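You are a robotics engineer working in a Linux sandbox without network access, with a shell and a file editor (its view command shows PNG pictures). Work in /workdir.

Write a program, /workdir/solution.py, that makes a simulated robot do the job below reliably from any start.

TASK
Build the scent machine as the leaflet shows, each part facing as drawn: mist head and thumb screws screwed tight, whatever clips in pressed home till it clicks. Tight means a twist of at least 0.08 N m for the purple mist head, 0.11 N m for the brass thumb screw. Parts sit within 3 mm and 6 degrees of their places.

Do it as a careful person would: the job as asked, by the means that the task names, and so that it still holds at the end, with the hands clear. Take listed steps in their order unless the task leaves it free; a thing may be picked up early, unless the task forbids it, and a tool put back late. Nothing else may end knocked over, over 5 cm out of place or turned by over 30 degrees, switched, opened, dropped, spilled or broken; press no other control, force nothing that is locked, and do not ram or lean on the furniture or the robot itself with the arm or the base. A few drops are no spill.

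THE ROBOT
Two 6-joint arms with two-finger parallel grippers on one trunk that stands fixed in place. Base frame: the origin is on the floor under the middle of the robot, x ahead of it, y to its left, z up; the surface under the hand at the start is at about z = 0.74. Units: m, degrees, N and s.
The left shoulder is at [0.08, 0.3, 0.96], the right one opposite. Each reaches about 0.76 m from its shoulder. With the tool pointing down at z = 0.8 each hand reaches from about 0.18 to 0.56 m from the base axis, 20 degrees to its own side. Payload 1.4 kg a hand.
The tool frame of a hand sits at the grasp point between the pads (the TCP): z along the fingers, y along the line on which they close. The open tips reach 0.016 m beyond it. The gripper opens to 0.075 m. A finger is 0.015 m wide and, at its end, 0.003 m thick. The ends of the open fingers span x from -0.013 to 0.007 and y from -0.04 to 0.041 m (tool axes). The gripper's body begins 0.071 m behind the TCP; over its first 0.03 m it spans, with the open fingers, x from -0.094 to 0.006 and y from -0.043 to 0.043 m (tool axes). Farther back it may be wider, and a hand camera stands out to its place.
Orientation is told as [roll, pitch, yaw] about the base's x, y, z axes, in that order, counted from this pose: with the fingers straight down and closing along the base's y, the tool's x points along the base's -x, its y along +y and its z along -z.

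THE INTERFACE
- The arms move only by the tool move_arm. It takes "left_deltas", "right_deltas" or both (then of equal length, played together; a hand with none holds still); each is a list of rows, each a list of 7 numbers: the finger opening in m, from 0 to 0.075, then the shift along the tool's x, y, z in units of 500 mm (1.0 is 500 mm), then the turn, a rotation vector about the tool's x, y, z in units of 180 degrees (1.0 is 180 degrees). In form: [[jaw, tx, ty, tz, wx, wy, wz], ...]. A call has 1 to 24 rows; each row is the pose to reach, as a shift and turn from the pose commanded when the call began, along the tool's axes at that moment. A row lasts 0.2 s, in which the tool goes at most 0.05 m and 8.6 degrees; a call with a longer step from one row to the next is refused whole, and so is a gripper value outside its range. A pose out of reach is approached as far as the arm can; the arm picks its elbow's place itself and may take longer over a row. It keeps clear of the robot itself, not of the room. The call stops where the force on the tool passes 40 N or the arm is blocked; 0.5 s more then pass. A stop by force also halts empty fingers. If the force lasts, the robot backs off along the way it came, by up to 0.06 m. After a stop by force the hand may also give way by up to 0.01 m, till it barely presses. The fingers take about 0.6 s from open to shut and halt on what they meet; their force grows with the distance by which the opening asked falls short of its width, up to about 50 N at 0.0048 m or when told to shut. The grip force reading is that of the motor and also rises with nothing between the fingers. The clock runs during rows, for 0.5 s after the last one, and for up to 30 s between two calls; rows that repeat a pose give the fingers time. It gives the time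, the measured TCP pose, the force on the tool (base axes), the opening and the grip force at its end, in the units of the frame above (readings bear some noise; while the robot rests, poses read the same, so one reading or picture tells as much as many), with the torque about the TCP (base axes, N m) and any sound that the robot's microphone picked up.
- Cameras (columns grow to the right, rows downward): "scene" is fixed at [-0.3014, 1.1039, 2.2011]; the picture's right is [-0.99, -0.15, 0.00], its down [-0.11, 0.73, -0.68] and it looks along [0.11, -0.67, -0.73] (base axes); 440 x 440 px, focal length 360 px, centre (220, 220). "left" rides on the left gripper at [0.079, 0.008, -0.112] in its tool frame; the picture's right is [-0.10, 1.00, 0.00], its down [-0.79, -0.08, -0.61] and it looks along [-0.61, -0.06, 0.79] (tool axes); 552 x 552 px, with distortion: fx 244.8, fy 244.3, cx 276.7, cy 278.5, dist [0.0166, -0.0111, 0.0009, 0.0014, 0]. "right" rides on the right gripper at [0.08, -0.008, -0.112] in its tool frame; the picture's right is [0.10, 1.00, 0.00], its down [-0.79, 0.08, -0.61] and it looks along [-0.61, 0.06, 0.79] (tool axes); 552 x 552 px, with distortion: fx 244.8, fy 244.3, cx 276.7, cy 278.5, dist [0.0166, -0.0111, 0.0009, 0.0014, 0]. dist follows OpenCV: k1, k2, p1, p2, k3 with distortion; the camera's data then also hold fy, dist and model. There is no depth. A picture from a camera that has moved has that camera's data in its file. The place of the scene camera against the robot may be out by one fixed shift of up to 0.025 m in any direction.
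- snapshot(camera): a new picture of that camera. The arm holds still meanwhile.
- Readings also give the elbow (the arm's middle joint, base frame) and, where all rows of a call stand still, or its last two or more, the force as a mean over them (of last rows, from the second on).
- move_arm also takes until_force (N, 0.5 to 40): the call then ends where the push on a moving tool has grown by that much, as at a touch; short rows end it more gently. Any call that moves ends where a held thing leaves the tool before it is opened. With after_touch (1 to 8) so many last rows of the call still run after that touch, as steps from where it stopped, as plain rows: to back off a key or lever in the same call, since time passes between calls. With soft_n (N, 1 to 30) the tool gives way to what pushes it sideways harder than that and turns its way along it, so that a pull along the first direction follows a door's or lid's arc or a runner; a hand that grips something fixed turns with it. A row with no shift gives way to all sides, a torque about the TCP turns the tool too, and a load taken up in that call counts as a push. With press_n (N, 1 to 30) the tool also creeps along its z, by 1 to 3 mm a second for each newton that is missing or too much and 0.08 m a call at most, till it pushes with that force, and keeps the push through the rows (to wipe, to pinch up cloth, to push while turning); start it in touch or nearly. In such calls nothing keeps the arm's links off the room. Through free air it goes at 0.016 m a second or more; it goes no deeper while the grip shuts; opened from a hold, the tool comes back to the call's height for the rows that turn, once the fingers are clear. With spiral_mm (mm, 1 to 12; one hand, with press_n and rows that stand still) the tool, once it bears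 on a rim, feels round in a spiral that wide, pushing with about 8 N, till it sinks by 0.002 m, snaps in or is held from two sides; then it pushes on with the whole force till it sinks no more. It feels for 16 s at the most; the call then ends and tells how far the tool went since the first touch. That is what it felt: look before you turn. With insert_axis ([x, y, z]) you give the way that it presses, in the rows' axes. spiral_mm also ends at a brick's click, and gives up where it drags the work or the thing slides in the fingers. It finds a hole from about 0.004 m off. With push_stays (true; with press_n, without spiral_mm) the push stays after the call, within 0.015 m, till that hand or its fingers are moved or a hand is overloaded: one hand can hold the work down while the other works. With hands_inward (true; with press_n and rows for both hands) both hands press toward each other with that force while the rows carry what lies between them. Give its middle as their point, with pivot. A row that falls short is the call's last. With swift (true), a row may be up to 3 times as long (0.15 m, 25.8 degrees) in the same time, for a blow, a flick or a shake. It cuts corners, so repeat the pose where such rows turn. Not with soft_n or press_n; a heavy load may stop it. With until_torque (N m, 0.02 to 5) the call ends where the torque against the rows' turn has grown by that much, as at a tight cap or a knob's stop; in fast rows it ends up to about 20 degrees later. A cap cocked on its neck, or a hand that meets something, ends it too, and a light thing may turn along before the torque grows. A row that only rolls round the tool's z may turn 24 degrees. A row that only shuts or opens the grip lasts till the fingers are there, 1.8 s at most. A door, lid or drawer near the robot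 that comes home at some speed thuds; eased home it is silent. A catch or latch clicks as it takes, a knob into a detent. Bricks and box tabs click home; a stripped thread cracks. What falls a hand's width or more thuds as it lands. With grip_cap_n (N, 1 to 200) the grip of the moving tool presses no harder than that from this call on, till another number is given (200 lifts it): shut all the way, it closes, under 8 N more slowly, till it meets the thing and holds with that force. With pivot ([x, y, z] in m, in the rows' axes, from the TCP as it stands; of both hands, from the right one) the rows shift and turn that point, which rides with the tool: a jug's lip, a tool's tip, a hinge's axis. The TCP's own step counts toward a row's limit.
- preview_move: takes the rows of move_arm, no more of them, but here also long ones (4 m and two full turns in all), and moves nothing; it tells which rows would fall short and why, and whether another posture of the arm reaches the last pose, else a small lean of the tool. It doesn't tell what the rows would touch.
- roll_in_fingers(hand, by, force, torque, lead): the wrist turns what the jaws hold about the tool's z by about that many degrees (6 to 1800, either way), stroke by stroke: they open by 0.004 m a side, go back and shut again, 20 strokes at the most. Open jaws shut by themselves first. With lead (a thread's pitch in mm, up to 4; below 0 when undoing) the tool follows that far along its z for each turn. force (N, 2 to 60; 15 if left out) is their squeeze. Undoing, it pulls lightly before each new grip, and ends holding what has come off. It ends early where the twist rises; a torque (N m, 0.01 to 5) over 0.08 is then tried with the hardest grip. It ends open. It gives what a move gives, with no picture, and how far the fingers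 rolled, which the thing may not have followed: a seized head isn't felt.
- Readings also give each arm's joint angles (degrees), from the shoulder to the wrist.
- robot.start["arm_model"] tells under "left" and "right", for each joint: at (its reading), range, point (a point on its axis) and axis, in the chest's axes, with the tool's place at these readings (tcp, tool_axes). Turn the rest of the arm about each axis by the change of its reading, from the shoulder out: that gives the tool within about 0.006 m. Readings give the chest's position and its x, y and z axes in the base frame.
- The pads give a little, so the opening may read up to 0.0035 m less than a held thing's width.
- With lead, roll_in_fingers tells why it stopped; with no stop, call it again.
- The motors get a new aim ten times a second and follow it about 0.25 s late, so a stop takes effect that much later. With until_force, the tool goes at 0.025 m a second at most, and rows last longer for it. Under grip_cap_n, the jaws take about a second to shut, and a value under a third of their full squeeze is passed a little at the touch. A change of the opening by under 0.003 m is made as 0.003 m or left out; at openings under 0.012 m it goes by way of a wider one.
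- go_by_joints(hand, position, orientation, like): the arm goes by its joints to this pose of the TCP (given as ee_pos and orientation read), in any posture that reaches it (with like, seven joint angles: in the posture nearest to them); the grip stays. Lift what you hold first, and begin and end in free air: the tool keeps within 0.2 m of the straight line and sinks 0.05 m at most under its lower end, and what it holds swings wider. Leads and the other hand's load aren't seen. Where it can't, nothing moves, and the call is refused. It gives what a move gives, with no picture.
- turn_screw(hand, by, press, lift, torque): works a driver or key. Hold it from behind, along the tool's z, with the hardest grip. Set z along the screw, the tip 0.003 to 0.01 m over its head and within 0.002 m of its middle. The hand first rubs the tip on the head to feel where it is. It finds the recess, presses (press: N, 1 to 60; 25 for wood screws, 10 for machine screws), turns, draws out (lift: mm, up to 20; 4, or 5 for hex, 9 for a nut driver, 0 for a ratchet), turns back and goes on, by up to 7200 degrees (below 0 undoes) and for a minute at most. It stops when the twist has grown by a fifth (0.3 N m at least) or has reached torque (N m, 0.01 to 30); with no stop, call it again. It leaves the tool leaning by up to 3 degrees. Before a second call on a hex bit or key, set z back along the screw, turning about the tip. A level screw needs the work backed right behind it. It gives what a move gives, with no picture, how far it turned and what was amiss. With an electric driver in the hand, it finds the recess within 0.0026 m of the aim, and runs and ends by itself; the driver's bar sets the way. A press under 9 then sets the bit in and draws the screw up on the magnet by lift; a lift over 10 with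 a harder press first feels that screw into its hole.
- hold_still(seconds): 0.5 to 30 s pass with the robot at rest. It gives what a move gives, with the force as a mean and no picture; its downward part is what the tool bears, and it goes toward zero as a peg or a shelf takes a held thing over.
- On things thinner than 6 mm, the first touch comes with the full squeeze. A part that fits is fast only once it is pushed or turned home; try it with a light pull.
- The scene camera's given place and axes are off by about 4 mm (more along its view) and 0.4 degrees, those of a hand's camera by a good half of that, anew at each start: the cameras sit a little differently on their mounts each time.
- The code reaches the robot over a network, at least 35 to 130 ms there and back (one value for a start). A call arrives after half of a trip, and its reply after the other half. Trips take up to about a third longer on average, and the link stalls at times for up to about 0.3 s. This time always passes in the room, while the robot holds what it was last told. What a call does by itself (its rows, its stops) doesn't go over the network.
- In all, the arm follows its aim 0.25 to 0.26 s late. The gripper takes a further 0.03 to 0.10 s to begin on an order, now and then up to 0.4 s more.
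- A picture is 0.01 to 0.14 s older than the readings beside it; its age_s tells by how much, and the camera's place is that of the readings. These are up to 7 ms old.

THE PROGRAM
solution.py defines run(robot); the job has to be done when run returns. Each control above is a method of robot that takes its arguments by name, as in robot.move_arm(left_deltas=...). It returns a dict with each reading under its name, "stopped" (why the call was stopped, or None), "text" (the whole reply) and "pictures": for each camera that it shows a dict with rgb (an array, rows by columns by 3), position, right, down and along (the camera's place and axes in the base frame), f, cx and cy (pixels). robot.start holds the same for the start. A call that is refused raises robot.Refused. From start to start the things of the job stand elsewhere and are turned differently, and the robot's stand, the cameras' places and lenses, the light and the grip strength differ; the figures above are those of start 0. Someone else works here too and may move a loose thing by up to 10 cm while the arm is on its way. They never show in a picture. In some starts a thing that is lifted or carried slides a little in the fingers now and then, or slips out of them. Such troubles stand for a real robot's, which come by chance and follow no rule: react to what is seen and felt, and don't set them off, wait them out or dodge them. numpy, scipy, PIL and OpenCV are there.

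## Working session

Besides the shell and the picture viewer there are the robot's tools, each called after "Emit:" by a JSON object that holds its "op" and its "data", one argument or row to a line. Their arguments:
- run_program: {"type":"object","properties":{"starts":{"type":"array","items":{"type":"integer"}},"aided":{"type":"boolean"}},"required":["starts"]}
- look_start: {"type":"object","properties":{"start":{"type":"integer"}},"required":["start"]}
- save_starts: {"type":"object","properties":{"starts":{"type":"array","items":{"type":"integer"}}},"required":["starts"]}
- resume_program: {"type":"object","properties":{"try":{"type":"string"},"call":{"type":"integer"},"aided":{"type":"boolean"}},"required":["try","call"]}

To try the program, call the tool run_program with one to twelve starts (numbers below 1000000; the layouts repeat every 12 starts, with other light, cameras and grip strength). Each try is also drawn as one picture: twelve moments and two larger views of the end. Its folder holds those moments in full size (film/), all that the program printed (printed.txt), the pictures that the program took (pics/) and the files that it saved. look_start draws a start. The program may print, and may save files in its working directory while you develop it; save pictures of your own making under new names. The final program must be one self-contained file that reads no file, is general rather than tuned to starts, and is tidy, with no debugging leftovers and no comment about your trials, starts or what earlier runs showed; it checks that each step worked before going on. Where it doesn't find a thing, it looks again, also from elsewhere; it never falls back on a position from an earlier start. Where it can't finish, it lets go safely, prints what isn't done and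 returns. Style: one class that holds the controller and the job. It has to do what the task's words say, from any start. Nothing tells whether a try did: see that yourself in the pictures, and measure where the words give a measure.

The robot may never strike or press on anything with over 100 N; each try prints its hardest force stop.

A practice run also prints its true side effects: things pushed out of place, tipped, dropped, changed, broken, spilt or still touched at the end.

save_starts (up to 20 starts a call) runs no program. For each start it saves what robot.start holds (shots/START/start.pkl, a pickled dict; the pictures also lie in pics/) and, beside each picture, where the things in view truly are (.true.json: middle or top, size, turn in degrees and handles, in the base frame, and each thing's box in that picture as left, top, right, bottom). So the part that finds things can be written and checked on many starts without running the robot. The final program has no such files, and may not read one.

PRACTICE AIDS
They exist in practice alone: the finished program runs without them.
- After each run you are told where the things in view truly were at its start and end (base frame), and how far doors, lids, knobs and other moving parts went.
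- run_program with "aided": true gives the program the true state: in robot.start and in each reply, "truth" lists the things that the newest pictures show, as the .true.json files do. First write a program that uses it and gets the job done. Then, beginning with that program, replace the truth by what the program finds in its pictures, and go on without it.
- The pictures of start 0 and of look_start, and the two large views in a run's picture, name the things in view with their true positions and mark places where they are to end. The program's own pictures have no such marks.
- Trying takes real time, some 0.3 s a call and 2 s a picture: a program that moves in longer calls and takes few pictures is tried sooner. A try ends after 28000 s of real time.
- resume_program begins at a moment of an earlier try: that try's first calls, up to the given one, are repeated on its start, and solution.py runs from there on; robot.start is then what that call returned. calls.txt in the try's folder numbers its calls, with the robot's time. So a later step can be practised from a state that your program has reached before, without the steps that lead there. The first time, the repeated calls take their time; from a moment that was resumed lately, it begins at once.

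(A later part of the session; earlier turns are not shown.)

```bash
cd /workdir; cat src/p_survey.py; cat src/o_move.py; cat src/m_class.py
```

```text
    # ------------------------------------------------------------ finding things

    def overview(self, lift):
        """Pictures of the whole table from well above it."""
        views = []
        for hand in SIDE:
            for x, y, z, yaw, pitch in OVERVIEW:
                self.travel(hand, hand_pose(hand, x, y, z + lift, yaw, pitch), JAW_OPEN)
                views.append(self.snap(hand))
        return views

    def sweep(self, spots, earlier=()):
        """Close views of many spots on the table, from other sides than the earlier ones."""
        views = []
        for side in sorted(SIDE, key=self.parked.get):
            for x, y in sorted((s for s in spots if (s[1] > 0) == (side == "left")), key=lambda s: (abs(s[1]), s[0])):
                point = np.array([x, y, 0.0])
                point[2] = 10 + height(self.room()[1], point)
                if height(self.table, point) and point[2] < 130:
                    near = [view for view in (*earlier, *views) if norm(view.point - point) < 200]
                    for view in self.look_at(point, near, 175):
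                        view.point = point
                        views.append(view)
        return views

    def take_stock(self):
        """Finds the large things, calibrates the arms on them and finds the parts."""
        for hand in SIDE:
            self.parked[hand] = self.go_to(hand, parking_pose(hand))
        views = self.overview(0)
        for hand in SIDE:
            self.fit_mount(hand, [view for view in views if view.hand == hand][::2])
        for lift in (25, -15, None):
            self.place_cameras(views)
            for view in views:
                self.mask_fingers(view)
            self.calibrate_arms(views)
            if len(self.marks) == len(LANDMARKS) and self.cover.T is not None or lift is None:
                break
            views += self.overview(lift)
        if self.chassis.T is None or self.cover.T is None:
            raise Trouble("the chassis or the cover is not to be seen")
        self.find_table(views)
        close = self.sweep(WHOLE_TABLE)
        self.follow(self.cover, self.showing(self.cover, self.cover.T, views + close)[:5], 6)
        self.cover.T = levelled(self.cover.T, TRAY_FLOOR)
        self.marks = [thing for thing in self.marks if thing is not self.chassis]
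        self.views = views + close  #DBG
        self.save("stock")  #DBG
        self.hunt(self.parts, views, close, SURE)
        if any(part.T is None for part in self.parts):
            close += self.sweep(np.add(WHOLE_TABLE, (-30, 65)), close)
            self.hunt(self.parts, views, close, SURE)

    def hunt(self, parts, views, close, sure):
        """Searches for those parts that are missing, and adds close views of each find that is not that sure."""
        ruled_out = []
        for _ in range(3):
            missing = [part for part in parts if part.T is None]
            if missing and (views or close):
                self.search(missing, [*views, *close], ruled_out)
            doubtful = [(part, part.T) for part in missing if part.T is not None and part.merit < sure]
            for part, T in doubtful:
                close += self.examine(part)
                ruled_out += [(part.kind, T)] * (part.T is None)
            if not doubtful:
                return

    def examine(self, part):
        """Takes close views of a part from several sides and gives them; forgets its pose if it is not there."""
        middle = colour_middle(part.shape)[None]
        views, point = [], apply(part.T, middle)[0]
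        for _ in range(4 if part.kind == "bridge" else 2):
            for view in self.look_at(point, views, 150, part):
                view.point = point
                views.append(view)
        if not views:
            part.T = None
            return views
        colour, ground = main_colour(part.shape), self.ground(part)
        rest = [without(view, self.others(part), CONFUSED.get(colour, [colour])) for view in views]
        fit = self.refit(part, views, part.T, spread([3, 3, 1.5], 4))
        fit.rank = fit.merit - oddness(part.kind, fit.T) - 0.04
        self.note("examine", part.kind, fit.merit, fit.support, step_between(part.T, fit.T))  #DBG
        for again in (False, True):
            if not again or POSSIBLE < fit.merit < SURE + 0.1:
                anew = self.fit_about(part, rest, apply(fit.T, middle)[0] if again else point, ground)
                self.note("  anew", anew and (round(anew.merit, 2), round(anew.support, 2), step_between(part.T, anew.T)))  #DBG
                fit = anew if anew and anew.rank > fit.rank else fit
        plain = [without(view, self.others(part)) for view in views] if colour == "brown" else views
        fit.T = right_way_up(part.kind, plain, fit.T, part.T[:3, 2])
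        for view in views: self.picture(view, part, fit.T, "examine")  #DBG
        part.merit = fit.merit - 0.1 * min(sum(apart(fit.T, T)[0] < 10 for T in part.tries), 3)
        twin = any(other.kind == part.kind and apart(other.T, fit.T)[0] < 10 for other in self.others(part))
        part.T = fit.T if part.merit > LIKELY and not twin else None
        return views

    def locate(self, part):
        """Makes sure where a loose part is, searching ever farther afield if it is not where it was."""
        rounds, views = [WHOLE_TABLE, np.add(WHOLE_TABLE, (-30, 65))], []
        if part.T is not None:
            ring = apply(about("z", np.arange(0, 360, 60)), np.array([[100.0, 0, 0]]))[:, 0]
            rounds = [[], (part.T[:3, 3] + ring)[:, :2]] + rounds
            views += self.examine(part)
        for spots in rounds:
            if part.T is None:
                views += self.sweep(spots, views)
                self.hunt([part], [], views, np.inf)
        if part.T is None:
            part.tries = []
            raise Trouble("the %s is not to be found" % part.kind)
        part.turns = SYMMETRY[part.kind]
        if part.kind in LOOK_ALIKE and part.T[2, 2] > 0.9:
            part.turns = part.turns[part.turns[:, 2, 2] > 0.9]

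    def move_machine(self, T):
        """Notes where the chassis is, with all that is in it."""
        for thing in (self.chassis, self.cover, *self.parts):
            if thing.place is not None:
                thing.T = None if T is None else T @ thing.place

    def base(self):
        """What shows best where the machine is."""
        return self.chassis if self.cover.place is None else self.cover

    def locate_large(self, thing):
        """Makes sure where the chassis or the cover is, and searches the table for it if it has been moved."""
        last, views = thing.T, []
        for _ in range(2):
            views += self.look_at(last[:3, 3] + [0, 0, 0.7 * thing.shape.corners[:, 2].max()], views, 230, thing)
        if not self.follow(thing, views, 7):
            views += self.overview(20)
            for view in views:
                self.mask_fingers(view)
            if thing.place is not None:
                self.move_machine(None)
            if not self.find_large(thing, views, 10):
                thing.T = last
        if thing.place is not None:
            self.move_machine(levelled(thing.T @ inv(thing.place), 0))
        self.machine_known |= thing is self.base()

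    def register(self, hand, doubt=1.0):
        """A view from where the hand is, by which the machine's place is set as this arm finds it."""
        view, base = self.view_from(hand), self.base()
        seen = self.sight(base, view, base.T, doubt)
        for wider in (6, 12):
            if seen.support < 0.55:
                seen = max(seen, self.sight(base, view, base.T, wider), key=lambda seen: seen.support)
        self.note("register", doubt, seen.support, seen.count, step_between(base.T, seen.T))  #DBG
        if seen.support < 0.49:
            self.picture(view, base, seen.T, "lost")  #DBG
            self.machine_known = False
            raise Trouble("the machine is not where it was")
        level = levelled(seen.T, base.T[2, 3])
        self.drift[hand], view.T = (level @ inv(seen.T) @ T for T in (self.drift[hand], view.T))
        self.move_machine(level @ inv(base.place))
        return view
    # ------------------------------------------------------------ moving

    def reach(self, hand, T):
        """The joint readings that bring the tool to T, and the room left to the limits."""
        return joints_for(hand, self.errors[hand], inv(self.drift[hand]) @ T)

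    def command(self, hand, T, give=0.0):
        """The pose to ask for so that the tool gets to T, or as near as it can, where the joints give that much."""
        return forward(hand, nearest_joints(hand, forward(hand, self.reach(hand, T)[0] + self.sag[hand] + give)))

    def trail(self, hand):
        """By how much each joint falls short of its command."""
        return inverse(hand, self.aim[hand])[0] - self.joints(hand)

    def took(self, hand, pose):
        """Notes a command that the robot has carried out, and any click that it heard meanwhile."""
        self.aim[hand] = self.read_pose(hand) if "pose is now the measured" in self.reading["text"] else pose
        self.clicks += any(sound in self.reading["text"].partition("heard")[2] for sound in ("snap", "click"))

    def go_to(self, hand, pose):
        """Commands a pose outright, by the joints; tells whether the robot took it."""
        try:
            self.reading = self.robot.go_by_joints(
                hand=hand, position=((pose[:3, 3] + [0, 0, TABLE_HEIGHT]) / 1000).tolist(),
                orientation=Rotation.from_matrix((pose @ DOWN)[:3, :3]).as_euler("xyz", degrees=True).tolist(),
                like=list(self.reading[hand + "_joint angles"]))
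        except self.robot.Refused:
            return False
        self.took(hand, pose)
        return True

    def relax(self, hand, sink=0.0):
        """Takes the command, which a push leaves unknown, back to where the tool is, unless the other hand is too near."""
        for lift in (-sink, 2, 8):
            q = nearest_joints(hand, at(z=lift) @ self.read_pose(hand)) + self.sag[hand]
            if self.go_to(hand, forward(hand, nearest_joints(hand, forward(hand, q)))):
                return

    def send(self, hand, poses, **options):
        """One call of move_arm through these commanded poses, or as near them as the arm gets."""
        poses = forward(hand, nearest_joints(hand, poses))
        steps = step_between(np.eye(4), inv(self.aim[hand]) @ poses)
        rows = np.c_[np.full(len(steps), self.jaw[hand] / 1000), steps[:, :3] / 500, steps[:, 3:] / 180]
        try:
            self.reading = self.robot.move_arm(**{hand + "_deltas": rows.tolist()}, **options)
        except self.robot.Refused as refusal:
            raise Trouble("a move of the %s hand was refused (%s)" % (hand, refusal))
        self.took(hand, poses[-1])

    def play(self, hand, poses, jaw=None, slack=1.0, **options):
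        """Runs through commanded poses, one a row; slack tells how much more than usual the tool may trail them."""
        self.jaw[hand] = self.jaw[hand] if jaw is None else min(jaw, JAW_OPEN)
        poses = np.r_[stepped(self.aim[hand], poses[0], 48, 8)[:-1], poses]
        for k in range(0, len(poses), 24):
            self.send(hand, poses[k:k + 24], **options)
            behind = np.max(apart(self.aim[hand], self.read_pose(hand)) / np.array([45, 10])) - self.sag[hand].any() / 2
            if self.reading["stopped"] or "out of reach" in self.reading["text"] or behind > slack:
                self.note("behind", apart(self.aim[hand], self.read_pose(hand)), self.joints(hand), self.trail(hand))  #DBG
                raise Trouble("the %s hand did not get through its move (%s)" % (hand, self.reading["stopped"]))

    def lean(self, hand, poses, forces, point):
        """Takes the tool through these poses while a point, given in its axes, bears down with these forces."""
        poses = self.command(hand, poses, np.outer(forces, joint_give(hand, self.joints(hand), point)))
        self.play(hand, np.r_[stepped(self.aim[hand], poses[0], 10, 3), poses[1:]], slack=1 + np.max(forces) / 5)

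    def slide(self, hand, T, step=8.0, jaw=None, **options):
        """Moves the tool straight to T, by so many mm a row."""
        self.play(hand, stepped(self.aim[hand], self.command(hand, T), step, min(step / 2, 7)), jaw, **options)

    def set_jaw(self, hand, jaw, **options):
        self.play(hand, np.array([self.aim[hand]] * 2), jaw, **options)

    def room(self, *left_out):
        """The relief of all known things but these, widened by several radii."""
        things = self.others(*left_out, *self.held.values())
        key = [thing.T.tobytes() for thing in things]
        if key != self.last_room[0]:
            relief = relief_of(things)
            self.last_room = key, {radius: widened(relief, radius) for radius in (1, 3, 5, 6, 8, 12)}
        return self.last_room[1]

    def moving_points(self, hand):
        """Points on the gripper and on what it holds, in the tool's axes."""
        near, far = hand_points(max(self.opening(hand), self.jaw[hand]))
        part = self.held[hand]
        return np.r_[near[::5], far, apply(part.grip, hull_points(part.kind)) if part else near[:0]]

    def travel(self, hand, T, jaw=None):
        """Takes the tool to T by the lowest way that clears everything on the table."""
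        if not self.parked[OTHER[hand]] and not self.together:
            self.park(OTHER[hand])
        self.jaw[hand] = self.jaw[hand] if jaw is None else min(jaw, JAW_OPEN)
        self.drift[hand], self.parked[hand] = np.eye(4), False
        if self.held[hand]:
            self.held[hand].views = []
        relief, points = np.maximum(self.room()[12], HEADROOM), self.moving_points(hand)
        start, goal = self.aim[hand], self.command(hand, T)
        line = forward(hand, np.linspace(inverse(hand, start)[0], inverse(hand, goal)[0], 50))

        def lifted(poses, level):
            q = nearest_joints(hand, at(z=np.maximum(level - poses[..., 2, 3], 0)) @ poses)
            return q, forward(hand, q)

        def clearance(q):
            return gap_over(relief, apply(true_pose(hand, self.errors[hand], q - self.sag[hand]), points))

        for level in np.arange(line[:, 2, 3].min(), 400, 15):
            q, cruise = lifted(line, level)
            if clearance(q).min() > 18 + 15 * self.sag[hand].any():
                break
        else:
            raise Trouble("there is no free way for the %s hand" % hand)
        pace = (28, 5) if self.held[hand] else (45, 7.3)
        up, down = (lifted(end, np.linspace(end[2, 3], level, 20))[1] for end in (start, goal))
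        legs = np.r_[start[None], up], np.r_[up[-1:], cruise], np.r_[down[::-1], goal[None]]
        rows = [thinned(leg, *pace) for leg in legs if np.max(apart(leg[0], leg)) > 0.01]
        self.play(hand, np.concatenate([np.r_[leg, leg[-1:]] for leg in rows] + [goal[None]]))

    def park(self, hand):
        """Takes a hand out of the way, beside the table."""
        self.parked[OTHER[hand]], other = True, self.parked[OTHER[hand]]
        try:
            self.travel(hand, parking_pose(hand))
        finally:
            self.parked[OTHER[hand]] = other
        self.parked[hand] = True

    def viewpoint(self, hand, point, taken, distance, part):
        """A hand's pose for a close look at a point, from another side than the views taken; None if there is none."""
        yaw, pitch, far = (a.ravel() for a in np.meshgrid(np.arange(0, 360, 15), (0, 15, 30, 42), (1, 1.2, 1.5)))
        T = at(*point) @ about("z", yaw) @ about("y", -pitch) @ DOWN
        T = T @ at(*-apply(self.mount[hand], np.outer(far * distance, unit(np.array([0, -0.42, 1])))).T)
        q, spare = joints_for(hand, self.errors[hand], T)
        eyes = (T @ self.mount[hand])[:, :3, 3]
        cost = (3 * far + np.abs(pitch - 28) / 40 + np.abs(q - self.joints(hand)).max(1) / 150
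                + 0.3 * np.maximum(8 - spare, 0) + 0.3 * self.rng.random(len(T)))
        for view in taken:
            cost += 5 * np.maximum(unit(eyes - point) @ unit(view.T[:3, 3] - point) - 0.6, 0)
        for thing in self.others(part):
            run = cast(thing.shape, apply(inv(thing.T), eyes), unit(point - eyes) @ thing.T[:3, :3])[0]
            cost += 4 * (run < norm(point - eyes, axis=1) - 12)
        relief = np.maximum(self.room()[12], HEADROOM)
        clear = gap_over(relief, apply(T, np.concatenate(hand_points(JAW_OPEN, 2)))) > 22
        cost[~clear | (spare < 2)] = np.inf
        return T[cost.argmin()] if np.isfinite(cost.min()) else None

    def view_from(self, hand):
        view = self.snap(hand)
        self.mask_fingers(view)
        return view

    def look(self, hand, part):
        """A view of a part from where the hand is, corrected by the machine if that is near, or by the landmarks."""
        view, base = self.view_from(hand), self.base()
        if not self.anchor(view):
            self.follow_tray(view)
        if part and part.kind not in HEAVY and beside_chassis(self.chassis.T, part) < ELBOW_ROOM:
            seen = self.sight(base, view, base.T, 5)
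            self.note("by machine", seen.support, step_between(base.T, seen.T))  #DBG
            if seen.support > 0.55:
                self.drift[hand], view.T = (base.T @ inv(seen.T) @ T for T in (self.drift[hand], view.T))
        return view

    def look_at(self, point, taken=(), distance=160.0, part=None):
        """A list of one close view of a point, or an empty one where no hand gets there."""
        for hand in sorted(SIDE, key=lambda hand: -SIDE[hand] * point[1]):
            T = self.viewpoint(hand, point, taken, distance, part)
            if T is not None:
                self.travel(hand, T, JAW_OPEN)
                return [self.look(hand, part)]
        return []
# ---------------------------------------------------------------- the controller and the job


# Poses for a first look, as x, y (to the hand's own side), z, yaw and pitch.
OVERVIEW = [(370, 470, 220, 10, 20), (470, 380, 200, 75, 10), (545, 320, 190, 0, 25), (380, 290, 235, 0, 15),
            (450, 280, 200, -75, 10), (500, 90, 200, -15, 22), (370, 120, 215, -25, 12), (420, 110, 170, -70, 30)]
WHOLE_TABLE = [(x, y) for x in (375, 505, 635) for y in np.arange(-585, 600, 130)]
HEADROOM = 55  # kept free on the way, for parts that lie where they are not expected


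def hand_pose(hand, x, y, z, yaw, pitch):
    return at(x, SIDE[hand] * y, z) @ about("z", SIDE[hand] * yaw) @ about("y", -pitch) @ DOWN


def parking_pose(hand):
    return hand_pose(hand, 220, 430, 260, 20, 0)


def thing_of(kind):
    """T is a thing's pose, if known, place its pose on the chassis once it is in, and tries where it was reached for."""
    return SimpleNamespace(kind=kind, shape=SHAPES[kind], turns=SYMMETRY.get(kind), T=None, place=None, tries=[],
                           misfits=0, turned=0.0)


class Trouble(Exception):
    """A step did not work out."""


MISHAPS = Trouble, ArithmeticError, LookupError, ValueError  # the others come from pictures that make no sense


class ScentMachineBuilder:
    """Finds the parts with the hand cameras and puts the machine together."""

    def __init__(self, robot):
        self.robot, self.reading = robot, robot.start
        self.rng = np.random.default_rng(0)
        self.errors = {hand: np.zeros(18) for hand in SIDE}
        self.drift = {hand: np.eye(4) for hand in SIDE}  # what the last picture showed beyond the errors
        self.sag = {hand: np.zeros(6) for hand in SIDE}  # how far the joints give under a heavy load
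        self.gain = {hand: np.ones(3) for hand in SIDE}
        self.aim = {hand: self.read_pose(hand) for hand in SIDE}  # the pose last commanded
        self.jaw = {hand: JAW_OPEN for hand in SIDE}
        self.mount = {}
        for hand in SIDE:
            picture = robot.start["pictures"][hand]
            camera = at(*(1000 * np.array(picture["position"]) - [0, 0, TABLE_HEIGHT]))
            axes = np.array([picture["right"], picture["down"], picture["along"]])
            camera[:3, :3] = Rotation.from_matrix(axes.T).as_matrix()
            self.mount[hand] = inv(self.aim[hand]) @ camera
        self.held, self.parked, self.together = dict.fromkeys(SIDE), dict.fromkeys(SIDE, False), False
        self.large = {kind: thing_of(kind) for kind in ("chassis", "cover", "fittings tray", "parts tray", "leaflet")}
        self.parts = [thing_of(step.kind) for step in STEPS if step.kind != "cover"]
        self.chassis, self.cover = self.large["chassis"], self.large["cover"]
        self.chassis.place, self.stand = np.eye(4), np.eye(4)
        self.marks = []  # the things by which the cameras find their places
        self.table, self.last_room, self.machine_known, self.clicks = None, (None, None), True, 0

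    # ------------------------------------------------------------ readings

    def read_pose(self, hand):
        T = at(*(1000 * np.array(self.reading[hand + "_ee_pos"]) - [0, 0, TABLE_HEIGHT]))
        T[:3, :3] = Rotation.from_euler("xyz", self.reading[hand + "_orientation"], degrees=True).as_matrix()
        return T @ DOWN

    def joints(self, hand):
        return inverse(hand, self.read_pose(hand))[0]

    def tool(self, hand):
        return self.drift[hand] @ true_pose(hand, self.errors[hand], self.joints(hand))

    def opening(self, hand):
        return 1000 * self.reading[hand + "_gripper_width"]
```

```bash
cd /workdir; cat src/f_grasp.py; cat src/e_plan.py; cat dev/devrun.py; cat solution.py
```

```text
# ---------------------------------------------------------------- the leaflet, and ways to hold its parts


def step_of(kind, x, y, z, rim, rest=0.0, drop=0.0, tip=0.0, clips=False, pushes=0, twist=0.0, thread=0.0):
    """A part's place on the chassis, and its fastening: a clip, or a thread of so many degrees and that twist in N m.

    rim, rest and drop are heights above that place: where the part first meets its seat, where
    it lies till it is fastened, and from where it may be let go. A part that has a snug pocket
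    is tipped by that angle to find it. One that clips is pushed so many times while it is still
    held, and only then left to the fingertips.
    """
    return SimpleNamespace(kind=kind, place=at(x, y, z), rim=rim, rest=rest, drop=drop, tip=tip, clips=clips,
                           pushes=pushes, twist=twist, thread=thread)


STEPS = [step_of("cell", -74.9, y, 23.2, 12.5, 6, 5.5, tip=5, clips=True) for y in (-38.25, 38.25, -12.75, 12.75)] + [
    step_of("card", 66, -20, 27, 8.5, 4.5, 3, tip=6, clips=True, pushes=9),
    step_of("strap", -75, 0, 35.5, 7, 1.5, clips=True, pushes=2),
    step_of("filter", -8, -46, 24, 12, drop=3, tip=6),
    step_of("fan", -8, -22, 24, 12, drop=3, tip=6),
    step_of("bottle", 68, 25, 27, 12, tip=7),
    step_of("pump", -12, 18, 29, 12, tip=8),
    step_of("tube", 68, 25, 35, 38.5, drop=12),
    step_of("bridge", 5, 18, 54, 7, 1, clips=True, pushes=2),
    step_of("mist head", 68, 25, 64, 18.5, 6, 6, twist=0.08, thread=720),
    step_of("cover", 0, 0, 3, 86, tip=3),
    *(step_of("screw", x, y, 79, 12, 4, 4, twist=0.11, thread=2185) for x, y in SCREW_POSTS),
    step_of("wheel", 45, -47, 87, 8, 2.5, 2, clips=True, pushes=2),
    step_of("nozzle", 68, 25, 89, 8.5, 5.5, 1, clips=True, pushes=4),
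]
ALL_ROUND = np.arange(0, 360, 10)
ROUND, HALF_TURN = about("z", ALL_ROUND), about("z", [0, 180])
OVER = about("x", [0, 180])
EITHER_WAY = (HALF_TURN[:, None] @ OVER).reshape(-1, 4, 4)
# The turns by which a part may be taken for itself.
SYMMETRY = {kind: ROUND for kind in ("pump", "tube", "mist head", "screw", "wheel", "nozzle")} | {
    "cell": about("x", ALL_ROUND), "strap": HALF_TURN, "filter": EITHER_WAY,
    "fan": np.r_[EITHER_WAY, EITHER_WAY @ about("y", 90)],
    "bottle": ROUND[::9], "bridge": HALF_TURN, "card": ROUND[:1], "cover": ROUND[:1], "chassis": ROUND[:1]}
# Parts whose top the cameras cannot tell from their other sides, and the turns that they miss.
LOOK_ALIKE = {"strap": OVER, "wheel": OVER, "filter": OVER, "fan": SYMMETRY["fan"]}
# Where a part may be pinched: the closing axis, the width, the point between the pads, and a price.
PINCHES = {
    "cell": [("y", 14.5, (x, 0, 0), abs(x) / 8) for x in (-14, 0, 14)] + [("x", 49.5, (0, 0, 0), 1.5)],
    "card": [("x", 50, (0, 0, z), 0) for z in (-10, 1, 12)] + [("z", 38, (x, 0, 0), 0.5) for x in (-16, 0, 16)],
    "strap": [("x", 16, (0, y, 1), abs(y) / 30) for y in (-25, 0, 25)] + [("z", 10, (0, y, 0), 1) for y in (-25, 25)],
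    "fan": [("y", 12, (0, 0, 13), 0), ("x", 40, (0, 0, 12), 0.2), ("x", 40, (0, 0, -12), 0.2)],
    "filter": [("y", 8, (0, 0, 13), 0), ("x", 40, (0, 0, 12), 0.2), ("x", 40, (0, 0, -12), 0.2)],
    "bottle": [("y", 35, (0, 0, 3), 0), ("y", 35, (0, 0, -12), 0.5), ("y", 17.5, (0, 0, 18), 1.5)],
    "pump": [("y", 27, (0, 0, 8), 0), ("y", 27, (0, 0, -14), 0.5), ("z", 50, (0, 0, 0), 2)],
    "tube": [("y", 14, (0, 0, 19.5), 0), ("y", 5.6, (0, 0, 0), 1), ("y", 5.6, (0, 0, -14), 1.2)],
    "bridge": [("y", 14, (x, 0, 0), abs(x) / 30) for x in (-14, 0, 14)]
              + [("z", 14, (x, 0, 0), 0.3) for x in (-16, 0, 16)] + [("x", 50, (0, 0, 0), 0.5)],
    "mist head": [("y", 30, (0, 0, 2), 0), ("y", 30, (0, 0, -13), 0.3), ("z", 47.4, (0, 0, 0), 2)],
    "screw": [("y", 20, (0, 0, 7), 0), ("y", 20, (0, 0, 9.5), 0.5), ("y", 4.8, (0, 0, -6), 1), ("z", 11, (0, 7, 6.5), 1.5)],
    "wheel": [("y", 22, (0, 0, 1), 0), ("z", 14, (0, 6, 0), 1)],
    "nozzle": [("y", 22, (0, 0, -3), 0)],
    "cover": [("y", 14.7, (-2, -5, 88), 0), ("x", 59, (-2, -5, 88), 0.5)],
    "chassis": [],
}
KNURLS = {"mist head": (15, 30, 30), "screw": (20, 20, 200)}  # for screwing: the TCP's height, the width, the grip
APPROACH = 28.0  # the last stretch to a part runs along the fingers
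SIGHT_LINE = np.linspace([79, 0, -112 - APPROACH], [0, 0, 8], 16)[:-2]  # from the camera, before that stretch
ASIDE = 110.0  # how far to their own sides the hands wait before and after they meet
HANDOVER_PRICE = 3.0
RELAY_PRICE = 2.0
STUBBY = "wheel", "nozzle"  # best taken from straight above, and passed on by way of the table
FAINT = "bottle", "tube", "mist head"  # their outlines tell little about their distance
ELBOW_ROOM = 24.0  # parts nearer than this to where the chassis is to stand are set aside first
FOOT = skin([box(230, 135, 0, 0.1, None)], 20)  # points under the chassis
EMPTY = 1.5  # fingers that shut closer than this hold nothing
PAD = -1.5  # the middle of the pads in the tool's x


@lru_cache
def grasps_of(kind):
    """The ways to pinch a part: tool poses in the part's axes, with their widths and prices."""
    frames = [(at(*point) @ {"x": about("z", 90), "y": np.eye(4), "z": about("x", 90)}[axis], width, price)
              for axis, width, point, price in PINCHES[kind]]
    if kind == "chassis":
        # Off its middle, the chassis swings in the fingers unless they close toward that middle.
        frames = [(at(x, y, z) @ about("z", np.degrees(np.arctan2(y, x)) + skew), width,
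                   np.hypot(x, y) / 100 * (2 + abs(skew - 90) / 7))
                  for x, y, z, width in ((22, 18, 36, 12), (-34, 48, 60, 13), (45, -47, 58, 12))
                  for skew in range(0, 180, 15)]
    poses, widths, prices = [], [], []
    for frame, width, price in frames:
        for depth, extra in ((2, 0), (7, 0.1), (11, 0.4), (13, 1.2)):
            T = (frame @ about("y", ALL_ROUND)[:, None] @ HALF_TURN @ at(-PAD, 0, -depth)).reshape(-1, 4, 4)
            near, far = hand_points(width + 3)
            T = T[depth_in(SHAPES[kind], apply(T, near[::2])).max(1) < -0.5]
            T = T[depth_in(SHAPES[kind], apply(T, far[far[:, 2] > -70][::2])).max(1) < -1.5]
            poses, widths, prices = poses + list(T), widths + [width] * len(T), prices + [price + extra] * len(T)
    return SimpleNamespace(poses=np.array(poses), widths=np.array(widths), prices=np.array(prices))


@lru_cache
def meeting_poses(hand):
    """Poses over the middle of the table in which a hand may hold something out to the other one."""
    *pose, spin = (a.ravel() for a in np.meshgrid((400, 460, 520), (-50, 0, 50), (150, 190, 230), np.arange(-150, -20, 20),
                                                  np.arange(15, 110, 15), np.arange(0, 360, 15)))
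    return hand_pose(hand, *pose) @ about("z", spin)


def way_to_meet(hand, T, count):
    """So many poses on the way by which a hand leaves a meeting at T: back along the fingers, then to its own side."""
    return np.array([at(y=SIDE[hand] * y) @ T @ at(z=-APPROACH - 12) for y in np.linspace(0, ASIDE, count)])


def on_tray(T, thing):
    return (np.abs((inv(T) @ thing.T)[:2, 3]) < [130, 140]).all()


def on_front_half(T, thing):
    return on_tray(T, thing) and (inv(T) @ thing.T)[1, 3] < 30


def beside_chassis(T, part):
    """The gap between a part and the chassis at each pose."""
    return (np.abs(apply(inv(T) @ part.T, part.shape.corners)[..., :2]) - [115, 67.5]).max(-1).min(-1)
# ---------------------------------------------------------------- room for the gripper

MAP_CORNER, MAP_SIZE = np.array([150.0, -800.0]), (900, 1600)  # one cell a millimetre
BATCH = 400  # so many poses are tested at a time


def relief_of(things):
    """The height of the highest thing over each spot of the table."""
    relief = np.zeros(MAP_SIZE, "u1")
    for thing in things:
        layer, slices = np.zeros_like(relief), []
        for piece in thing.shape.pieces:
            rings = apply(thing.T, piece.corners)
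            if np.ptp(rings[..., 2], axis=1).max() > 2 or norm(np.ptp(rings.mean(1), axis=0)[:2]) > 2:
                rings = np.linspace(rings, np.roll(rings, 1, 1), 12)
                rings = np.linspace(rings[:, 0], rings[:, 1], 24)
            corners = rings.reshape(-1, 3)
            top = corners[:, 2].max()
            for z in top - 2 * np.unique((top - corners[:, 2]) // 2):
                slices.append((z, z - piece.depth, corners[corners[:, 2] > z - 2.01, :2]))
        for _, z, corners in sorted(slices, key=lambda s: s[0]):
            outline = cv2.convexHull(np.round(8 * (corners - MAP_CORNER)[:, ::-1]).astype("i4"))
            cv2.fillConvexPoly(layer, outline, int(np.clip(round(z), 0, 255)), shift=3)
        relief = np.maximum(relief, layer)
    return relief


def widened(relief, radius):
    """A relief whose heights reach that much farther sideways, or less far if the radius is below 0."""
    kernel = cv2.getStructuringElement(cv2.MORPH_ELLIPSE, (2 * abs(radius) + 1,) * 2)
    return (cv2.dilate if radius > 0 else cv2.erode)(relief, kernel)


def height(relief, points):
    k = np.clip(points[..., :2] - MAP_CORNER + 0.5, 0, np.subtract(MAP_SIZE, 1)).astype(np.intp)
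    return relief[k[..., 0], k[..., 1]]


def gap_over(relief, points):
    """How far the lowest of each set of points stays above a relief."""
    return (points[..., 2] - height(relief, points)).min(-1)


@lru_cache
def hull_points(kind):
    return skin(SHAPES[kind].pieces, min(SHAPES[kind].radius / 3.5, 14))


def unrest(ground, kind, T):
    """By how much a part at each pose would hover over the ground or stick in it."""
    points = apply(T, hull_points(kind))
    return np.maximum(gap_over(ground.wide, points) - 1.5, 0) + np.maximum(-gap_over(ground.narrow, points) - 1.5, 0)


def oddness(kind, T):
    """How unusual it is for a part to lie at T."""
    up = T[2, :3]
    square = [np.abs(SYMMETRY[kind][:, :3, :3] @ turn[2, :3] - up).max(1).min() < 0.1 for turn in RESTING[kind]]
    tumbled = 0.1 - 0.07 * any(square) + (kind in ("bottle", "pump", "nozzle")) * (0.1 + 0.3 * (up[2] < -0.5))
    return tumbled * (not square[0]) + 0.25 * (T[2, 3] > 70)


@lru_cache
def hand_skin():
    """Points on the shut gripper, near its tips and farther back; a fourth number tells which finger each is on."""
    tips, shanks = finger_pieces(0, 3), finger_pieces(0)
    near = skin(tips, 3.5)
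    far = skin([piece for piece in shanks if piece.corners[..., 2].max() < -8], 9)
    body = skin(HAND_BODY, 16)
    return (np.c_[near, np.where(near[:, 1] < 0, -1, 1)],
            np.r_[np.c_[far, np.sign(far[:, 1])], np.c_[body, np.zeros(len(body))]])


def hand_points(jaw, every=1):
    """The two sets of points on the gripper, for an opening or for each of several."""
    half = np.asarray(jaw, float)[..., None, None] / 2
    return [points[::every, :3] + points[::every, 3:] * half * [0, 1, 0] for points in hand_skin()]


def crowding(room, T, jaw, give=0.0):
    """A price for how tightly the gripper is hemmed in at each pose; infinite where it collides.

    give: by how much the fingertips may be aimed into what lies under them, as the arm is soft.
    """
    price, jaw = np.full(len(T), np.inf), np.broadcast_to(jaw, len(T))
    if len(T) > BATCH:
        return np.concatenate([crowding(room, T[k:k + BATCH], jaw[k:k + BATCH], give) for k in range(0, len(T), BATCH)])
    left = np.flatnonzero(gap_over(room[1], apply(T, hand_points(jaw, 9)[0])) > -give)
    near, far = (apply(T[left], points) for points in hand_points(jaw[left]))
    for fine, coarse, gap, cost in ((1, 5, 0.5 - give, 3), (1, 5, 0.5, 1.5), (3, 8, 0.5, 0.5), (6, 12, 0.5, 0)):
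        free = (gap_over(room[fine], near) >= gap) & (gap_over(room[coarse], far) >= coarse / 2)
        left, near, far = left[free], near[free], far[free]
        price[left] = cost
    return price


def hands_apart(relative, jaw, other_jaw):
    """The gap between a gripper and another one at each of these poses relative to it."""
    points = apply(relative, np.concatenate(hand_points(other_jaw, 3), -2))
    folded = points.copy()
    folded[..., 1] = np.abs(points[..., 1]) - np.asarray(jaw)[..., None] / 2
    depth = depth_in(ONE_FINGER, folded) + np.clip(-0.15 * (points[..., 2] + 10), 0, 8)
    return -np.maximum(depth, depth_in(BODY, points) + 10).max(-1)


def stepped(A, B, shift, turn):
    """Poses along the straight way from A to B, at most that far and that many degrees apart."""
    distance, angle = apart(A, B)
    count = int(max(distance / shift, angle / turn)) + 1
    return nudged(A, np.outer(np.arange(1, count + 1) / count, step_between(A, B)))


def thinned(path, shift, turn):
    """As few poses of a dense path as keep the steps within these limits."""
    distance, angle = apart(path[:-1], path[1:])
    progress = np.r_[0, np.cumsum(np.maximum(distance / shift, angle / turn))]
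    marks = np.linspace(0, progress[-1], int(progress[-1]) + 2)[1:]
    k = np.clip(np.searchsorted(progress, marks), 1, len(path) - 1)
    share = (marks - progress[k - 1]) / np.maximum(progress[k] - progress[k - 1], 1e-9)
    return nudged(path[k - 1], share[:, None] * step_between(path[k - 1], path[k]))


"""development wrapper: logs calls, records pictures, checkpoints"""
import os;os.environ['OMP_NUM_THREADS']='1';os.environ['OPENBLAS_NUM_THREADS']='1'
import sys,pickle,time,traceback,shutil,zlib;sys.path.insert(0,'/workdir/dev')
import main
from main import *
cv2.setNumThreads(1);main.print=lambda *a:None
np.set_printoptions(precision=2,suppress=True,linewidth=200,legacy='1.25')
def fmt(w): return ' '.join('%.2f'%x if isinstance(x,float) else str(x) for x in w).replace('array','')
class Spy:
    def __init__(s,robot,n=0):s.r=robot;s.n=n;s.start=robot.start;s.Refused=robot.Refused;s.log=open('log.txt','a',buffering=1);s.t0=time.time();s.truth=None;s.seen={}
    def __getattr__(s,k):
        def f(**a):
            s.n+=1;r=getattr(s.r,k)(**a)
            if r.get('truth'):
                s.truth=r['truth']
                for t in s.truth:s.seen[t['name'],tuple(np.round(np.array(t['centre'])*100))]=t
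            if k!='snapshot':
                h=a.get('hand') or ('left' if 'left_deltas' in a else 'right')
                extra=[l for l in r['text'].split('\n') if not l.startswith(('clock','left_','right_','chest')) and ('joints allow' not in l or 'reach' in l)]
                s.log.write('#%d t%.0f %s %s %s F%s w%.1f g%.0f %s\n'%(s.n,r['clock'],k,h[0],{x:(len(y) if 'deltas' in x else y) for x,y in a.items() if x not in('hand','insert_axis','position','orientation','like')},r[h+'_force'],r[h+'_gripper_width']*1e3,r[h+'_grip_force'],' | '.join(extra).replace('; the commanded pose is now the measured one','').replace('tool went since the first touch','went')))
            return r
        return f
class Dev(ScentMachineBuilder):
    def note(s,*w):s.robot.log.write('  '+fmt(w)+'\n')
    def snap(s,hand):
        v=super().snap(hand);v.n=s.robot.n;s.note('snap #%d'%v.n,hand);return v
    def picture(s,view,part,T,label):
        import off
        r=min(max(part.shape.radius*1.4,35),130);os.makedirs('c',exist_ok=True)
        cv2.imwrite('c/%04d_%s.png'%(view.n,label),off.crop(view,T[:3,3],r,[(part.shape,T)],300,'%d %s %s'%(view.n,label,part.kind),s.others(part)))
    def true(s,*kinds):
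        from truth import short
        L=[(short(t['name']),np.array(t['centre'])*1e3-[0,0,740],t['yaw'],t['tilt']) for t in s.robot.truth or []]
        C=[at(p[0],p[1],0)@about('z',y) for n,p,y,t in L if n=='chassis']
        for n,p,y,t in L:
            if n in kinds and (n!='cell' or p[2]>24 or len(kinds)>1):
                if C and n!='chassis' and norm(p[:2]-C[0][:2,3])<135:s.note('TRUE(ch)',n,apply(inv(C[0]),p[None])[0],'yaw %.0f tilt %.1f'%((y-step_between(np.eye(4),C[0])[5]+180)%360-180,t))
                elif n=='chassis' or not C:s.note('TRUE',n,p,'yaw %.0f tilt %.1f'%(y,t))
    def save(s,tag):
        d={k:v for k,v in vars(s).items() if k not in('robot','last_room','views') or k=='views' and tag=='stock'};d['reading']={k:v for k,v in s.reading.items() if k!='pictures'}
        A=[*s.large.values(),*s.parts];d['truth']=getattr(s.robot,'seen',None)
        for t in A:t.shape=None
        open('ck_%s.pkl'%tag,'wb').write(zlib.compress(pickle.dumps((s.robot.n,d)),1))
        for t in A:t.shape=SHAPES[t.kind]
        s.note('CHECKPOINT',tag,'call',s.robot.n,'clock %.0f real %.0f cpu %.0f'%(s.reading['clock'],time.time()-s.robot.t0,time.process_time()))
    def complete(s,step):
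        k=[x is step for x in STEPS].index(True);s.save('s%d'%k);s.note('STEP',k,step.kind);super().complete(step);s.note('DONE',k,step.kind)
    def go(s,first=0,last=99):
        try:
            if first<0:s.prepare()
            for step in STEPS[max(first,0):last]:s.complete(step)
            s.save('end');s.stand_clear()
        except Exception:s.note('EXC',traceback.format_exc()[-900:]);s.stand_clear()
def restore(path,robot=None):
    n,d=pickle.loads(zlib.decompress(open(path,'rb').read()));b=Dev.__new__(Dev);vars(b).update(d);b.last_room=(None,None)
    for t in [*b.large.values(),*b.parts]:
        t.shape=SHAPES[t.kind]
        vars(t).setdefault('turned',0.);vars(t).setdefault('touched',False);vars(t).setdefault('unseen',0)
    if robot:b.robot=Spy(robot,n)
    else:b.note=b.picture=lambda *w:None
    return b
import sys;sys.path.insert(0,'/workdir/dev')
from devrun import *
def run(robot):
    Dev(Spy(robot)).go(-1,99)
    import resource;open('log.txt','a').write('RSS %d MB\n'%(resource.getrusage(0).ru_maxrss/1024))
```

```bash
cd /workdir; cat src/b_shapes.py; grep -n "def outline_mask" -A22 src/d_search.py; grep -n "def without" -A18 src/d_search.py; grep -n "def likeness" -A40 src/d_search.py
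```

```text
# ---------------------------------------------------------------- the kit and the gripper

DECK, TRAY_FLOOR = 16.0, 6.0
SCREW_POSTS = (-34, 48), (96, -48)


def chassis_pieces():
    pieces = [box(230, 135, 0, 3, "grey"), box(217, 122, 3, DECK, "grey"),
              pocket(patch(37, 37, DECK, "grey", 68, 25), 13), pocket(disc(28, DECK, "grey", -12, 18), 13),
              pocket(patch(41, 13, DECK, "grey", -8, -22), 13), pocket(patch(41, 9, DECK, "grey", -8, -46), 13),
              pocket(patch(51, 3.4, DECK, None, 66, -20), 8),
              cylinder(12, DECK, 73, "grey", 45, -47), cylinder(6, 73, 88, "grey", 45, -47),
              cylinder(12, DECK, 46, "grey", 22, 18), cylinder(6, 46, 53.3, "grey", 22, 18)]
    for x, y in SCREW_POSTS:
        pieces += [cylinder(13, DECK, 76, "grey", x, y), disc(5.3, 76, None, x, y)]
    for s in (-1, 1):
        pieces += [box(2.8, 97.5, DECK, 28.5, "black", -75 + 27.4 * s),
                   cylinder(8.5, DECK, 29.5, "black", -75, 53.5 * s), cylinder(6, 29.5, 37.6, "black", -75, 53.5 * s)]
        pieces += [box(5.7, width, DECK, 23.3, "black", -75 + 19 * s, y)
                   for y, width in ((-47.4, 2.7), (-25.5, 9.8), (0, 9.8), (25.5, 9.8), (47.4, 2.7))]
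    return pieces


def tray_pieces(fittings):
    pieces = [box(260, 280, 0, 6, "grey")]
    for s in (-1, 1):
        pieces += [box(260, 3.5, 6, 10, "grey", 0, 138.25 * s), box(3.5, 273, 6, 10, "grey", 128.25 * s)]
    if not fittings:
        return pieces + [box(66, 122, 6, 11, "grey", -83, -70)] + [
            pocket(patch(52.4, 10.3, 11, "grey", -83, y), 2) for y in (-115, -85, -55, -25)]
    for x, length, width, top, slot in ((-85, 56, 26, 18, (41.5, 13.5)), (0, 56, 22, 18, (41.5, 9.5)),
                                        (85, 64, 18, 17, (51.5, 3.9))):
        pieces += [box(length, width, 6, top, "grey", x, -100), pocket(patch(*slot, top, None, x, -100), 10)]
    return pieces + [box(80, 24, 6, 20, "grey", 50, -30), disc(6, 20, None, 24, -30), disc(6, 20, None, 76, -30),
                     box(26, 26, 6, 46, "grey", 0, 100), disc(7, 46, None, 0, 100)]


def cover_pieces():
    holes = [(6.3, x, y) for x, y in SCREW_POSTS] + [(8, 45, -47), (12.8, 68, 25)]
    return [box(224, 129, 0, 77, "white"), box(59, 14.7, 77, 96, "wood", -2, -5)] + [
        disc(d, 77, None, x, y) for d, x, y in holes]


UPRIGHT = about("x", 90)  # stands flat pieces on edge, their upper faces toward -y
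SHAPES = {
    "parts tray": solid(tray_pieces(False), 3),
    "fittings tray": solid(tray_pieces(True), 3),
    "chassis": solid(chassis_pieces(), 2),
    "cover": solid(cover_pieces(), 2),
    "leaflet": solid([prism(rectangle(-210, 210, -96.5, -93, 0), rectangle(-210, 210, 38, 41.5, 265), "white")], 4),
    "strap": solid([box(16, 120, -5, 5, "red")] + [cylinder(6.4, -5.1, 5.1, None, 0, y) for y in (-53.5, 53.5)]),
    "cell": solid(placed(about("y", 90), [cylinder(14.5, -25, 9, "blue"), cylinder(14.5, 9, 24.2, "white")])),
    "mist head": solid([cylinder(29.6, -23.7, 11.7, "purple"), cylinder(9.6, 11.7, 23.7, "purple"),
                        cylinder(19, -23.8, -23, None)]),
    "card": solid(placed(UPRIGHT, [box(50, 38, -1.2, 1.2, "green"), box(14, 10.2, 1.2, 9, "black", -13, 1.8),
                                   patch(10.2, 10.2, 1.25, "black", 9.1, 5.7)]
                         + [box(2.7, 7.9, -1.3, 1.3, "gold", x, -15) for x in range(-20, 21, 5)])),
    "bridge": solid([box(50, 14, -7, 7, "orange")] + [cylinder(7, -7.1, -6.3, None, x) for x in (-17, 17)]),
    "bottle": solid([box(35, 35, -22.5, 12.5, "brown"), cylinder(17.5, 12.5, 23, "brown"), disc(8.5, 23, "brown")]),
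    "filter": solid([box(40, 8, -20, 20, "yellow"), box(33, 8.2, -16.5, 16.5, "white")]),
    "screw": solid([cylinder(4.8, -12, 1, "brass"), cylinder(20, 1, 12, "brass")]),
    "wheel": solid([cylinder(22, -7, 7, "black")]),
    "pump": solid([cylinder(27, -25, 0, None), cylinder(27, 0, 17, "white"), cylinder(6, 17, 25, "white")]),
    "tube": solid([cylinder(5.6, -23.5, 15, "white"), cylinder(14, 15, 23.5, "white")]),
    "fan": solid(placed(UPRIGHT, [box(40, 40, -6, 6, "black"), cylinder(13.6, -6.1, 6.1, "pale")])),
    "nozzle": solid([cylinder(22, -9.5, 1.5, None), cylinder(22, 1.5, 9.5, "white", top=10), disc(5, 9.5, "black")]),
}
# The ways in which each part can rest square on a flat top, the usual one first.
RESTING = {kind: about("x", [0, 90]) for kind in ("bottle", "pump", "nozzle", "filter", "fan", "wheel")} | {
    "strap": about("y", [0, 90]), "cell": about("y", [0, 90, 270]), "card": about("x", [90, 270, 0]),
    "bridge": about("x", [0]), "mist head": about("x", [90, 0, 180]), "screw": about("x", [0, 90, 180]),
    "tube": about("x", [0, 90, 180])}
COVER_TO_TRAY = at(y=-69)  # the kit comes with the cover on the back half of the parts tray
LANDMARKS = ("chassis", "parts tray", "fittings tray")
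HEAVY = "chassis", "cover"

# Sections through a finger, from the tip back: z, the span in x, and the span in y beyond half the opening.
FINGER = [(16, -4.5, 6.1, 0, 2.7), (5.6, -15.7, 5.7, 0.25, 5), (-8.4, -27.9, 4.9, 0.9, 8),
          (-28.4, -46.4, 5.2, 2.4, 16), (-50.4, -77.2, 4.9, 3.5, 25.4), (-58, -98, 5, 3.5, 28), (-72, -98, 5, 0, 28)]


def finger_pieces(jaw, sections=len(FINGER)):
    pieces = []
    for s in (-1, 1):
        rings = np.array([rectangle(x0, x1, *sorted((s * (jaw / 2 + y0), s * (jaw / 2 + y1))), z)
                          for z, x0, x1, y0, y1 in FINGER[:sections]])
        pieces += [prism(rings[0] - [0, 0, 0.9], rings[0], None)]
        pieces += [prism(back, front, None, rims=False) for front, back in zip(rings, rings[1:])]
    return pieces


HAND_BODY = [box(102, 88, -104, -70, None, -44), cylinder(70, -205, -104, None, -44),
             box(80, 30, -150, -122, None, 30), *placed(at(79, 0, -112) @ about("y", -37.7), [box(26, 44, -26, 2, None)])]
ONE_FINGER, BODY = solid(finger_pieces(0)[len(FINGER):], 20), solid(HAND_BODY, 20)
JAW_OPEN = 75.0


72:def outline_mask(view, pieces, T, margin):
73-    """The pixels that some pieces cover, widened by a margin."""
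74-    mask = np.zeros_like(view.free)
75-    for piece in pieces:
76-        corners = piece.corners.reshape(-1, 3)
77-        pixels, depth = project(view, apply(T, corners))
78-        if depth.min() < 15 < depth.max():
79-            pixels, depth = project(view, apply(T, np.linspace(corners[:, None], corners, 20).reshape(-1, 3)))
80-        if depth.max() > 15:
81-            cv2.fillConvexPoly(mask, cv2.convexHull(np.round(pixels[depth > 15]).astype("i4")), 1)
82-    return cv2.dilate(mask, np.ones((2 * margin + 1,) * 2))
83-
84-
85-def without(view, things, colours=COLOURS):
86-    """A copy of a view in which the pieces of these things that have these colours are blotted out."""
87-    free = view.free.copy()
88-    for thing in things:
89-        free[outline_mask(view, [p for p in thing.shape.pieces if p.colour in colours], thing.T, 2) > 0] = 0
90-    return SimpleNamespace(**dict(vars(view), free=free))
91-
92-
93-@lru_cache
94-def directions(count=160):
85:def without(view, things, colours=COLOURS):
86-    """A copy of a view in which the pieces of these things that have these colours are blotted out."""
87-    free = view.free.copy()
88-    for thing in things:
89-        free[outline_mask(view, [p for p in thing.shape.pieces if p.colour in colours], thing.T, 2) > 0] = 0
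90-    return SimpleNamespace(**dict(vars(view), free=free))
91-
92-
93-@lru_cache
94-def directions(count=160):
95-    """Unit vectors spread evenly over the sphere."""
96-    z, a = 1 - (2 * np.arange(count) + 1) / count, np.arange(count) * np.pi * (3 - 5 ** 0.5)
97-    return np.c_[np.sqrt(1 - z * z) * np.cos(a), np.sqrt(1 - z * z) * np.sin(a), z]
98-
99-
100-def templates(shape):
101-    """For each viewing direction: points within the solid's outline and just around it, with their colours."""
102-    if shape.templates is None:
103-        colours = np.array([COLOUR_INDEX[p.colour] for p in shape.pieces])
135:def likeness(views, shape, T, others=None):
136-    """How well a solid at each pose explains the colours: 1 if they fill its outline and end there."""
137-    points, labels = templates(shape)
138-    total, weights = 0.0, 0.05
139-    for view in views:
140-        toward = np.einsum("nij,ni->nj", T[:, :3, :3], view.T[:3, 3] - T[:, :3, 3])
141-        k = (toward @ directions().T).argmax(1)
142-        world = apply(T, points[k])
143-        flat = pixel_index(view.free, project(view, world)[0])
144-        clear = view.free.take(flat)
145-        if others is not None:
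146-            clear = in_sight(view, world.reshape(-1, 3), others).reshape(flat.shape)
147-        fits = colour_table().take(view.codes.take(flat) * len(COLOURS) + labels[k]) * clear
148-        inner, outer = clear[:, :INNER].sum(1), clear[:, INNER:].sum(1)
149-        weight = inner / INNER * 200 / np.maximum(norm(toward, axis=1), 150)
150-        total += weight * (fits[:, :INNER].sum(1) / (inner + 2) - fits[:, INNER:].sum(1) / (outer + 2))
151-        weights += weight
152-    return total / weights
153-
154-
155-def climb(score, T, cov, rng, rounds=8, tries=40):
156-    """Improves each pose by random trials that narrow from round to round; gives poses and scores."""
157-    for scale in np.geomspace(1, 0.2, rounds):
158-        steps = rng.multivariate_normal(np.zeros(6), cov * scale ** 2, (len(T), tries))
159-        steps[:, 0] = 0
160-        scores = score(nudged(T[:, None], steps).reshape(-1, 4, 4)).reshape(len(T), tries)
161-        best = np.take_along_axis(steps, np.argsort(-scores)[:, :4, None], 1)
162-        T = nudged(T, np.average(best, 1, [4, 2, 1, 1]))
163-    return T, score(T)
164-
165-
166-def lined_up(view, shape, T, cov, others, rng):
167-    """Some poses, drawn about T with this covariance, at which a solid's edges run along edges in the picture."""
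168-    def score(poses):
169-        return maps.take(ways * view.free.size + pixel_index(view.free, project(view, apply(poses, points))[0])).mean(1)
170-
171-    i = visible_edges(view, shape, T, others)[0]
172-    if len(i) < 20:
173-        return T[None]
174-    i = rng.choice(i, 300)
175-    points = shape.points[i]
```

```bash
cd /workdir; grep -n CHECKPOINT runs/057_start105/log.txt | head -20; python3 dev/lg.py 057_start105 833 905 'settled|anchor|register|vote|spot|rose|  held|by machine|snap' | cut -c1-220
```

```text
163:  CHECKPOINT stock call 93 clock 174 real 176 cpu 30
263:  CHECKPOINT s0 call 119 clock 264 real 418 cpu 82
361:  CHECKPOINT s1 call 171 clock 339 real 477 cpu 87
461:  CHECKPOINT s2 call 225 clock 409 real 534 cpu 91
571:  CHECKPOINT s3 call 285 clock 513 real 625 cpu 118
676:  CHECKPOINT s4 call 340 clock 592 real 674 cpu 123
925:  CHECKPOINT s5 call 483 clock 813 real 807 cpu 139
1011:  CHECKPOINT s6 call 523 clock 882 real 848 cpu 142
1097:  CHECKPOINT s7 call 567 clock 945 real 884 cpu 146
1191:  CHECKPOINT s8 call 614 clock 1008 real 923 cpu 150
1281:  CHECKPOINT s9 call 660 clock 1069 real 962 cpu 153
1392:  CHECKPOINT s10 call 718 clock 1156 real 1017 cpu 157
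1481:  CHECKPOINT s11 call 764 clock 1228 real 1072 cpu 162
1615:  CHECKPOINT s12 call 833 clock 1330 real 1140 cpu 166
833 is_in bridge 1.30 0.86 [ 0.17 0.13 -0.3 0.24 -1.4 -0.68]
833 TRUE(ch) bridge [ 5.6 18.1 54. ] yaw 179 tilt 0.0
833 DONE 11 bridge
833 CHECKPOINT s12 call 833 clock 1330 real 1140 cpu 166
833 STEP 12 mist head
837 examine mist head 1.21 0.72 [ 1.48 -1.47 -1.12 3. -2.06 -0.48]
837 anew (1.21, 0.7, ([ 1.49, -1.53, -1.15, 4.02, -3.22, -0.5]))
837 plan mist head 6.2 right 1 30.0 [ 5.3 0. -17.8 ] tilts 29.0 120.0 z 64.0 [inf, inf, inf, 20.5, 6.3]
837 raised [ True True True]
839 before mist head 1.03 0.71 [-0.43 2.57 0.1 1.32 0.89 0.73]
#845 t1349 r {n2, grip_cap_n: 45} F[1.5, -0.3, 0.9] w28.6 g50
847 HELD mist head 0.8 [-1. 0.1 -0.7 -0.2 -0.2 -0.6]
847 handover 2.3 [400. 50. 150.] [ 0. 0.8 -0.5 ] [ 0.0 -0.7 -0.6] 30.00
852 HELD mist head 0.9 [-1.4 0.2 -1.2 -0.3 -0.1 -0.7]
854 before mist head 1.09 0.64 [-0.94 -6.94 0.04 -0.24 2.24 -3.44]
#858 t1372 l {n2, grip_cap_n: 45} F[-0.7, 1.1, -1.1] w28.6 g50
866 HELD mist head slid 1.2 [-3.2 -0.1 3.2 0.2 -1.5 0.1]
868 HELD mist head 1.2 [-0.4 -0.0 0.3 -0.0 -0.7 0.0]
870 HELD mist head 1.2 [-0.6 -0.0 0.6 -0.0 -0.4 0.1]
874 HELD mist head 1.3 [-0.8 -0.0 1. -0.0 -0.4 0.1]
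874 TRUE(ch) mist head [65.6 22.1 89. ] yaw -32 tilt 1.0
878 bear 7 [-3.5 4.0 -8.8 1.0 1.0 0.0]
878 lift [-1.8 1.3 3.3]
879 in line mist head [-1.8 1.3 3.3 0.4 0.5 0.0]
886 is_in mist head 0.26 0.21 [-0.73 1.24 14.28 -1.46 -1.62 0. ]
886 TROUBLE the mist head does not sit in its place
894 is_in mist head 0.26 0.23 [ 1.97 0.23 4.1 10.66 -0.8 0. ]
899 examine mist head 0.18 0.18 [-1.97 3.54 1.53 4.82 -3.64 -0.18]
899 anew None
903 examine mist head 1.13 0.67 [-0.67 3.24 0.2 -1.62 -0.27 0.42]
903 anew (1.17, 0.7, ([ -1.36, 2.7 , 0.61, -178.73, 6.18, -1.1]))
903 plan mist head 7.2 right 1 30.0 [ 6.6 0. -15.6] tilts 14.9 100.0 z 64.0 [inf, 28.8, inf, 20.3, 13.0, 7.3]
903 raised [ True True True]
905 before mist head 1.14 0.65 [ 0.74 -0.08 -1.41 0.27 -2.5 3.15]
```

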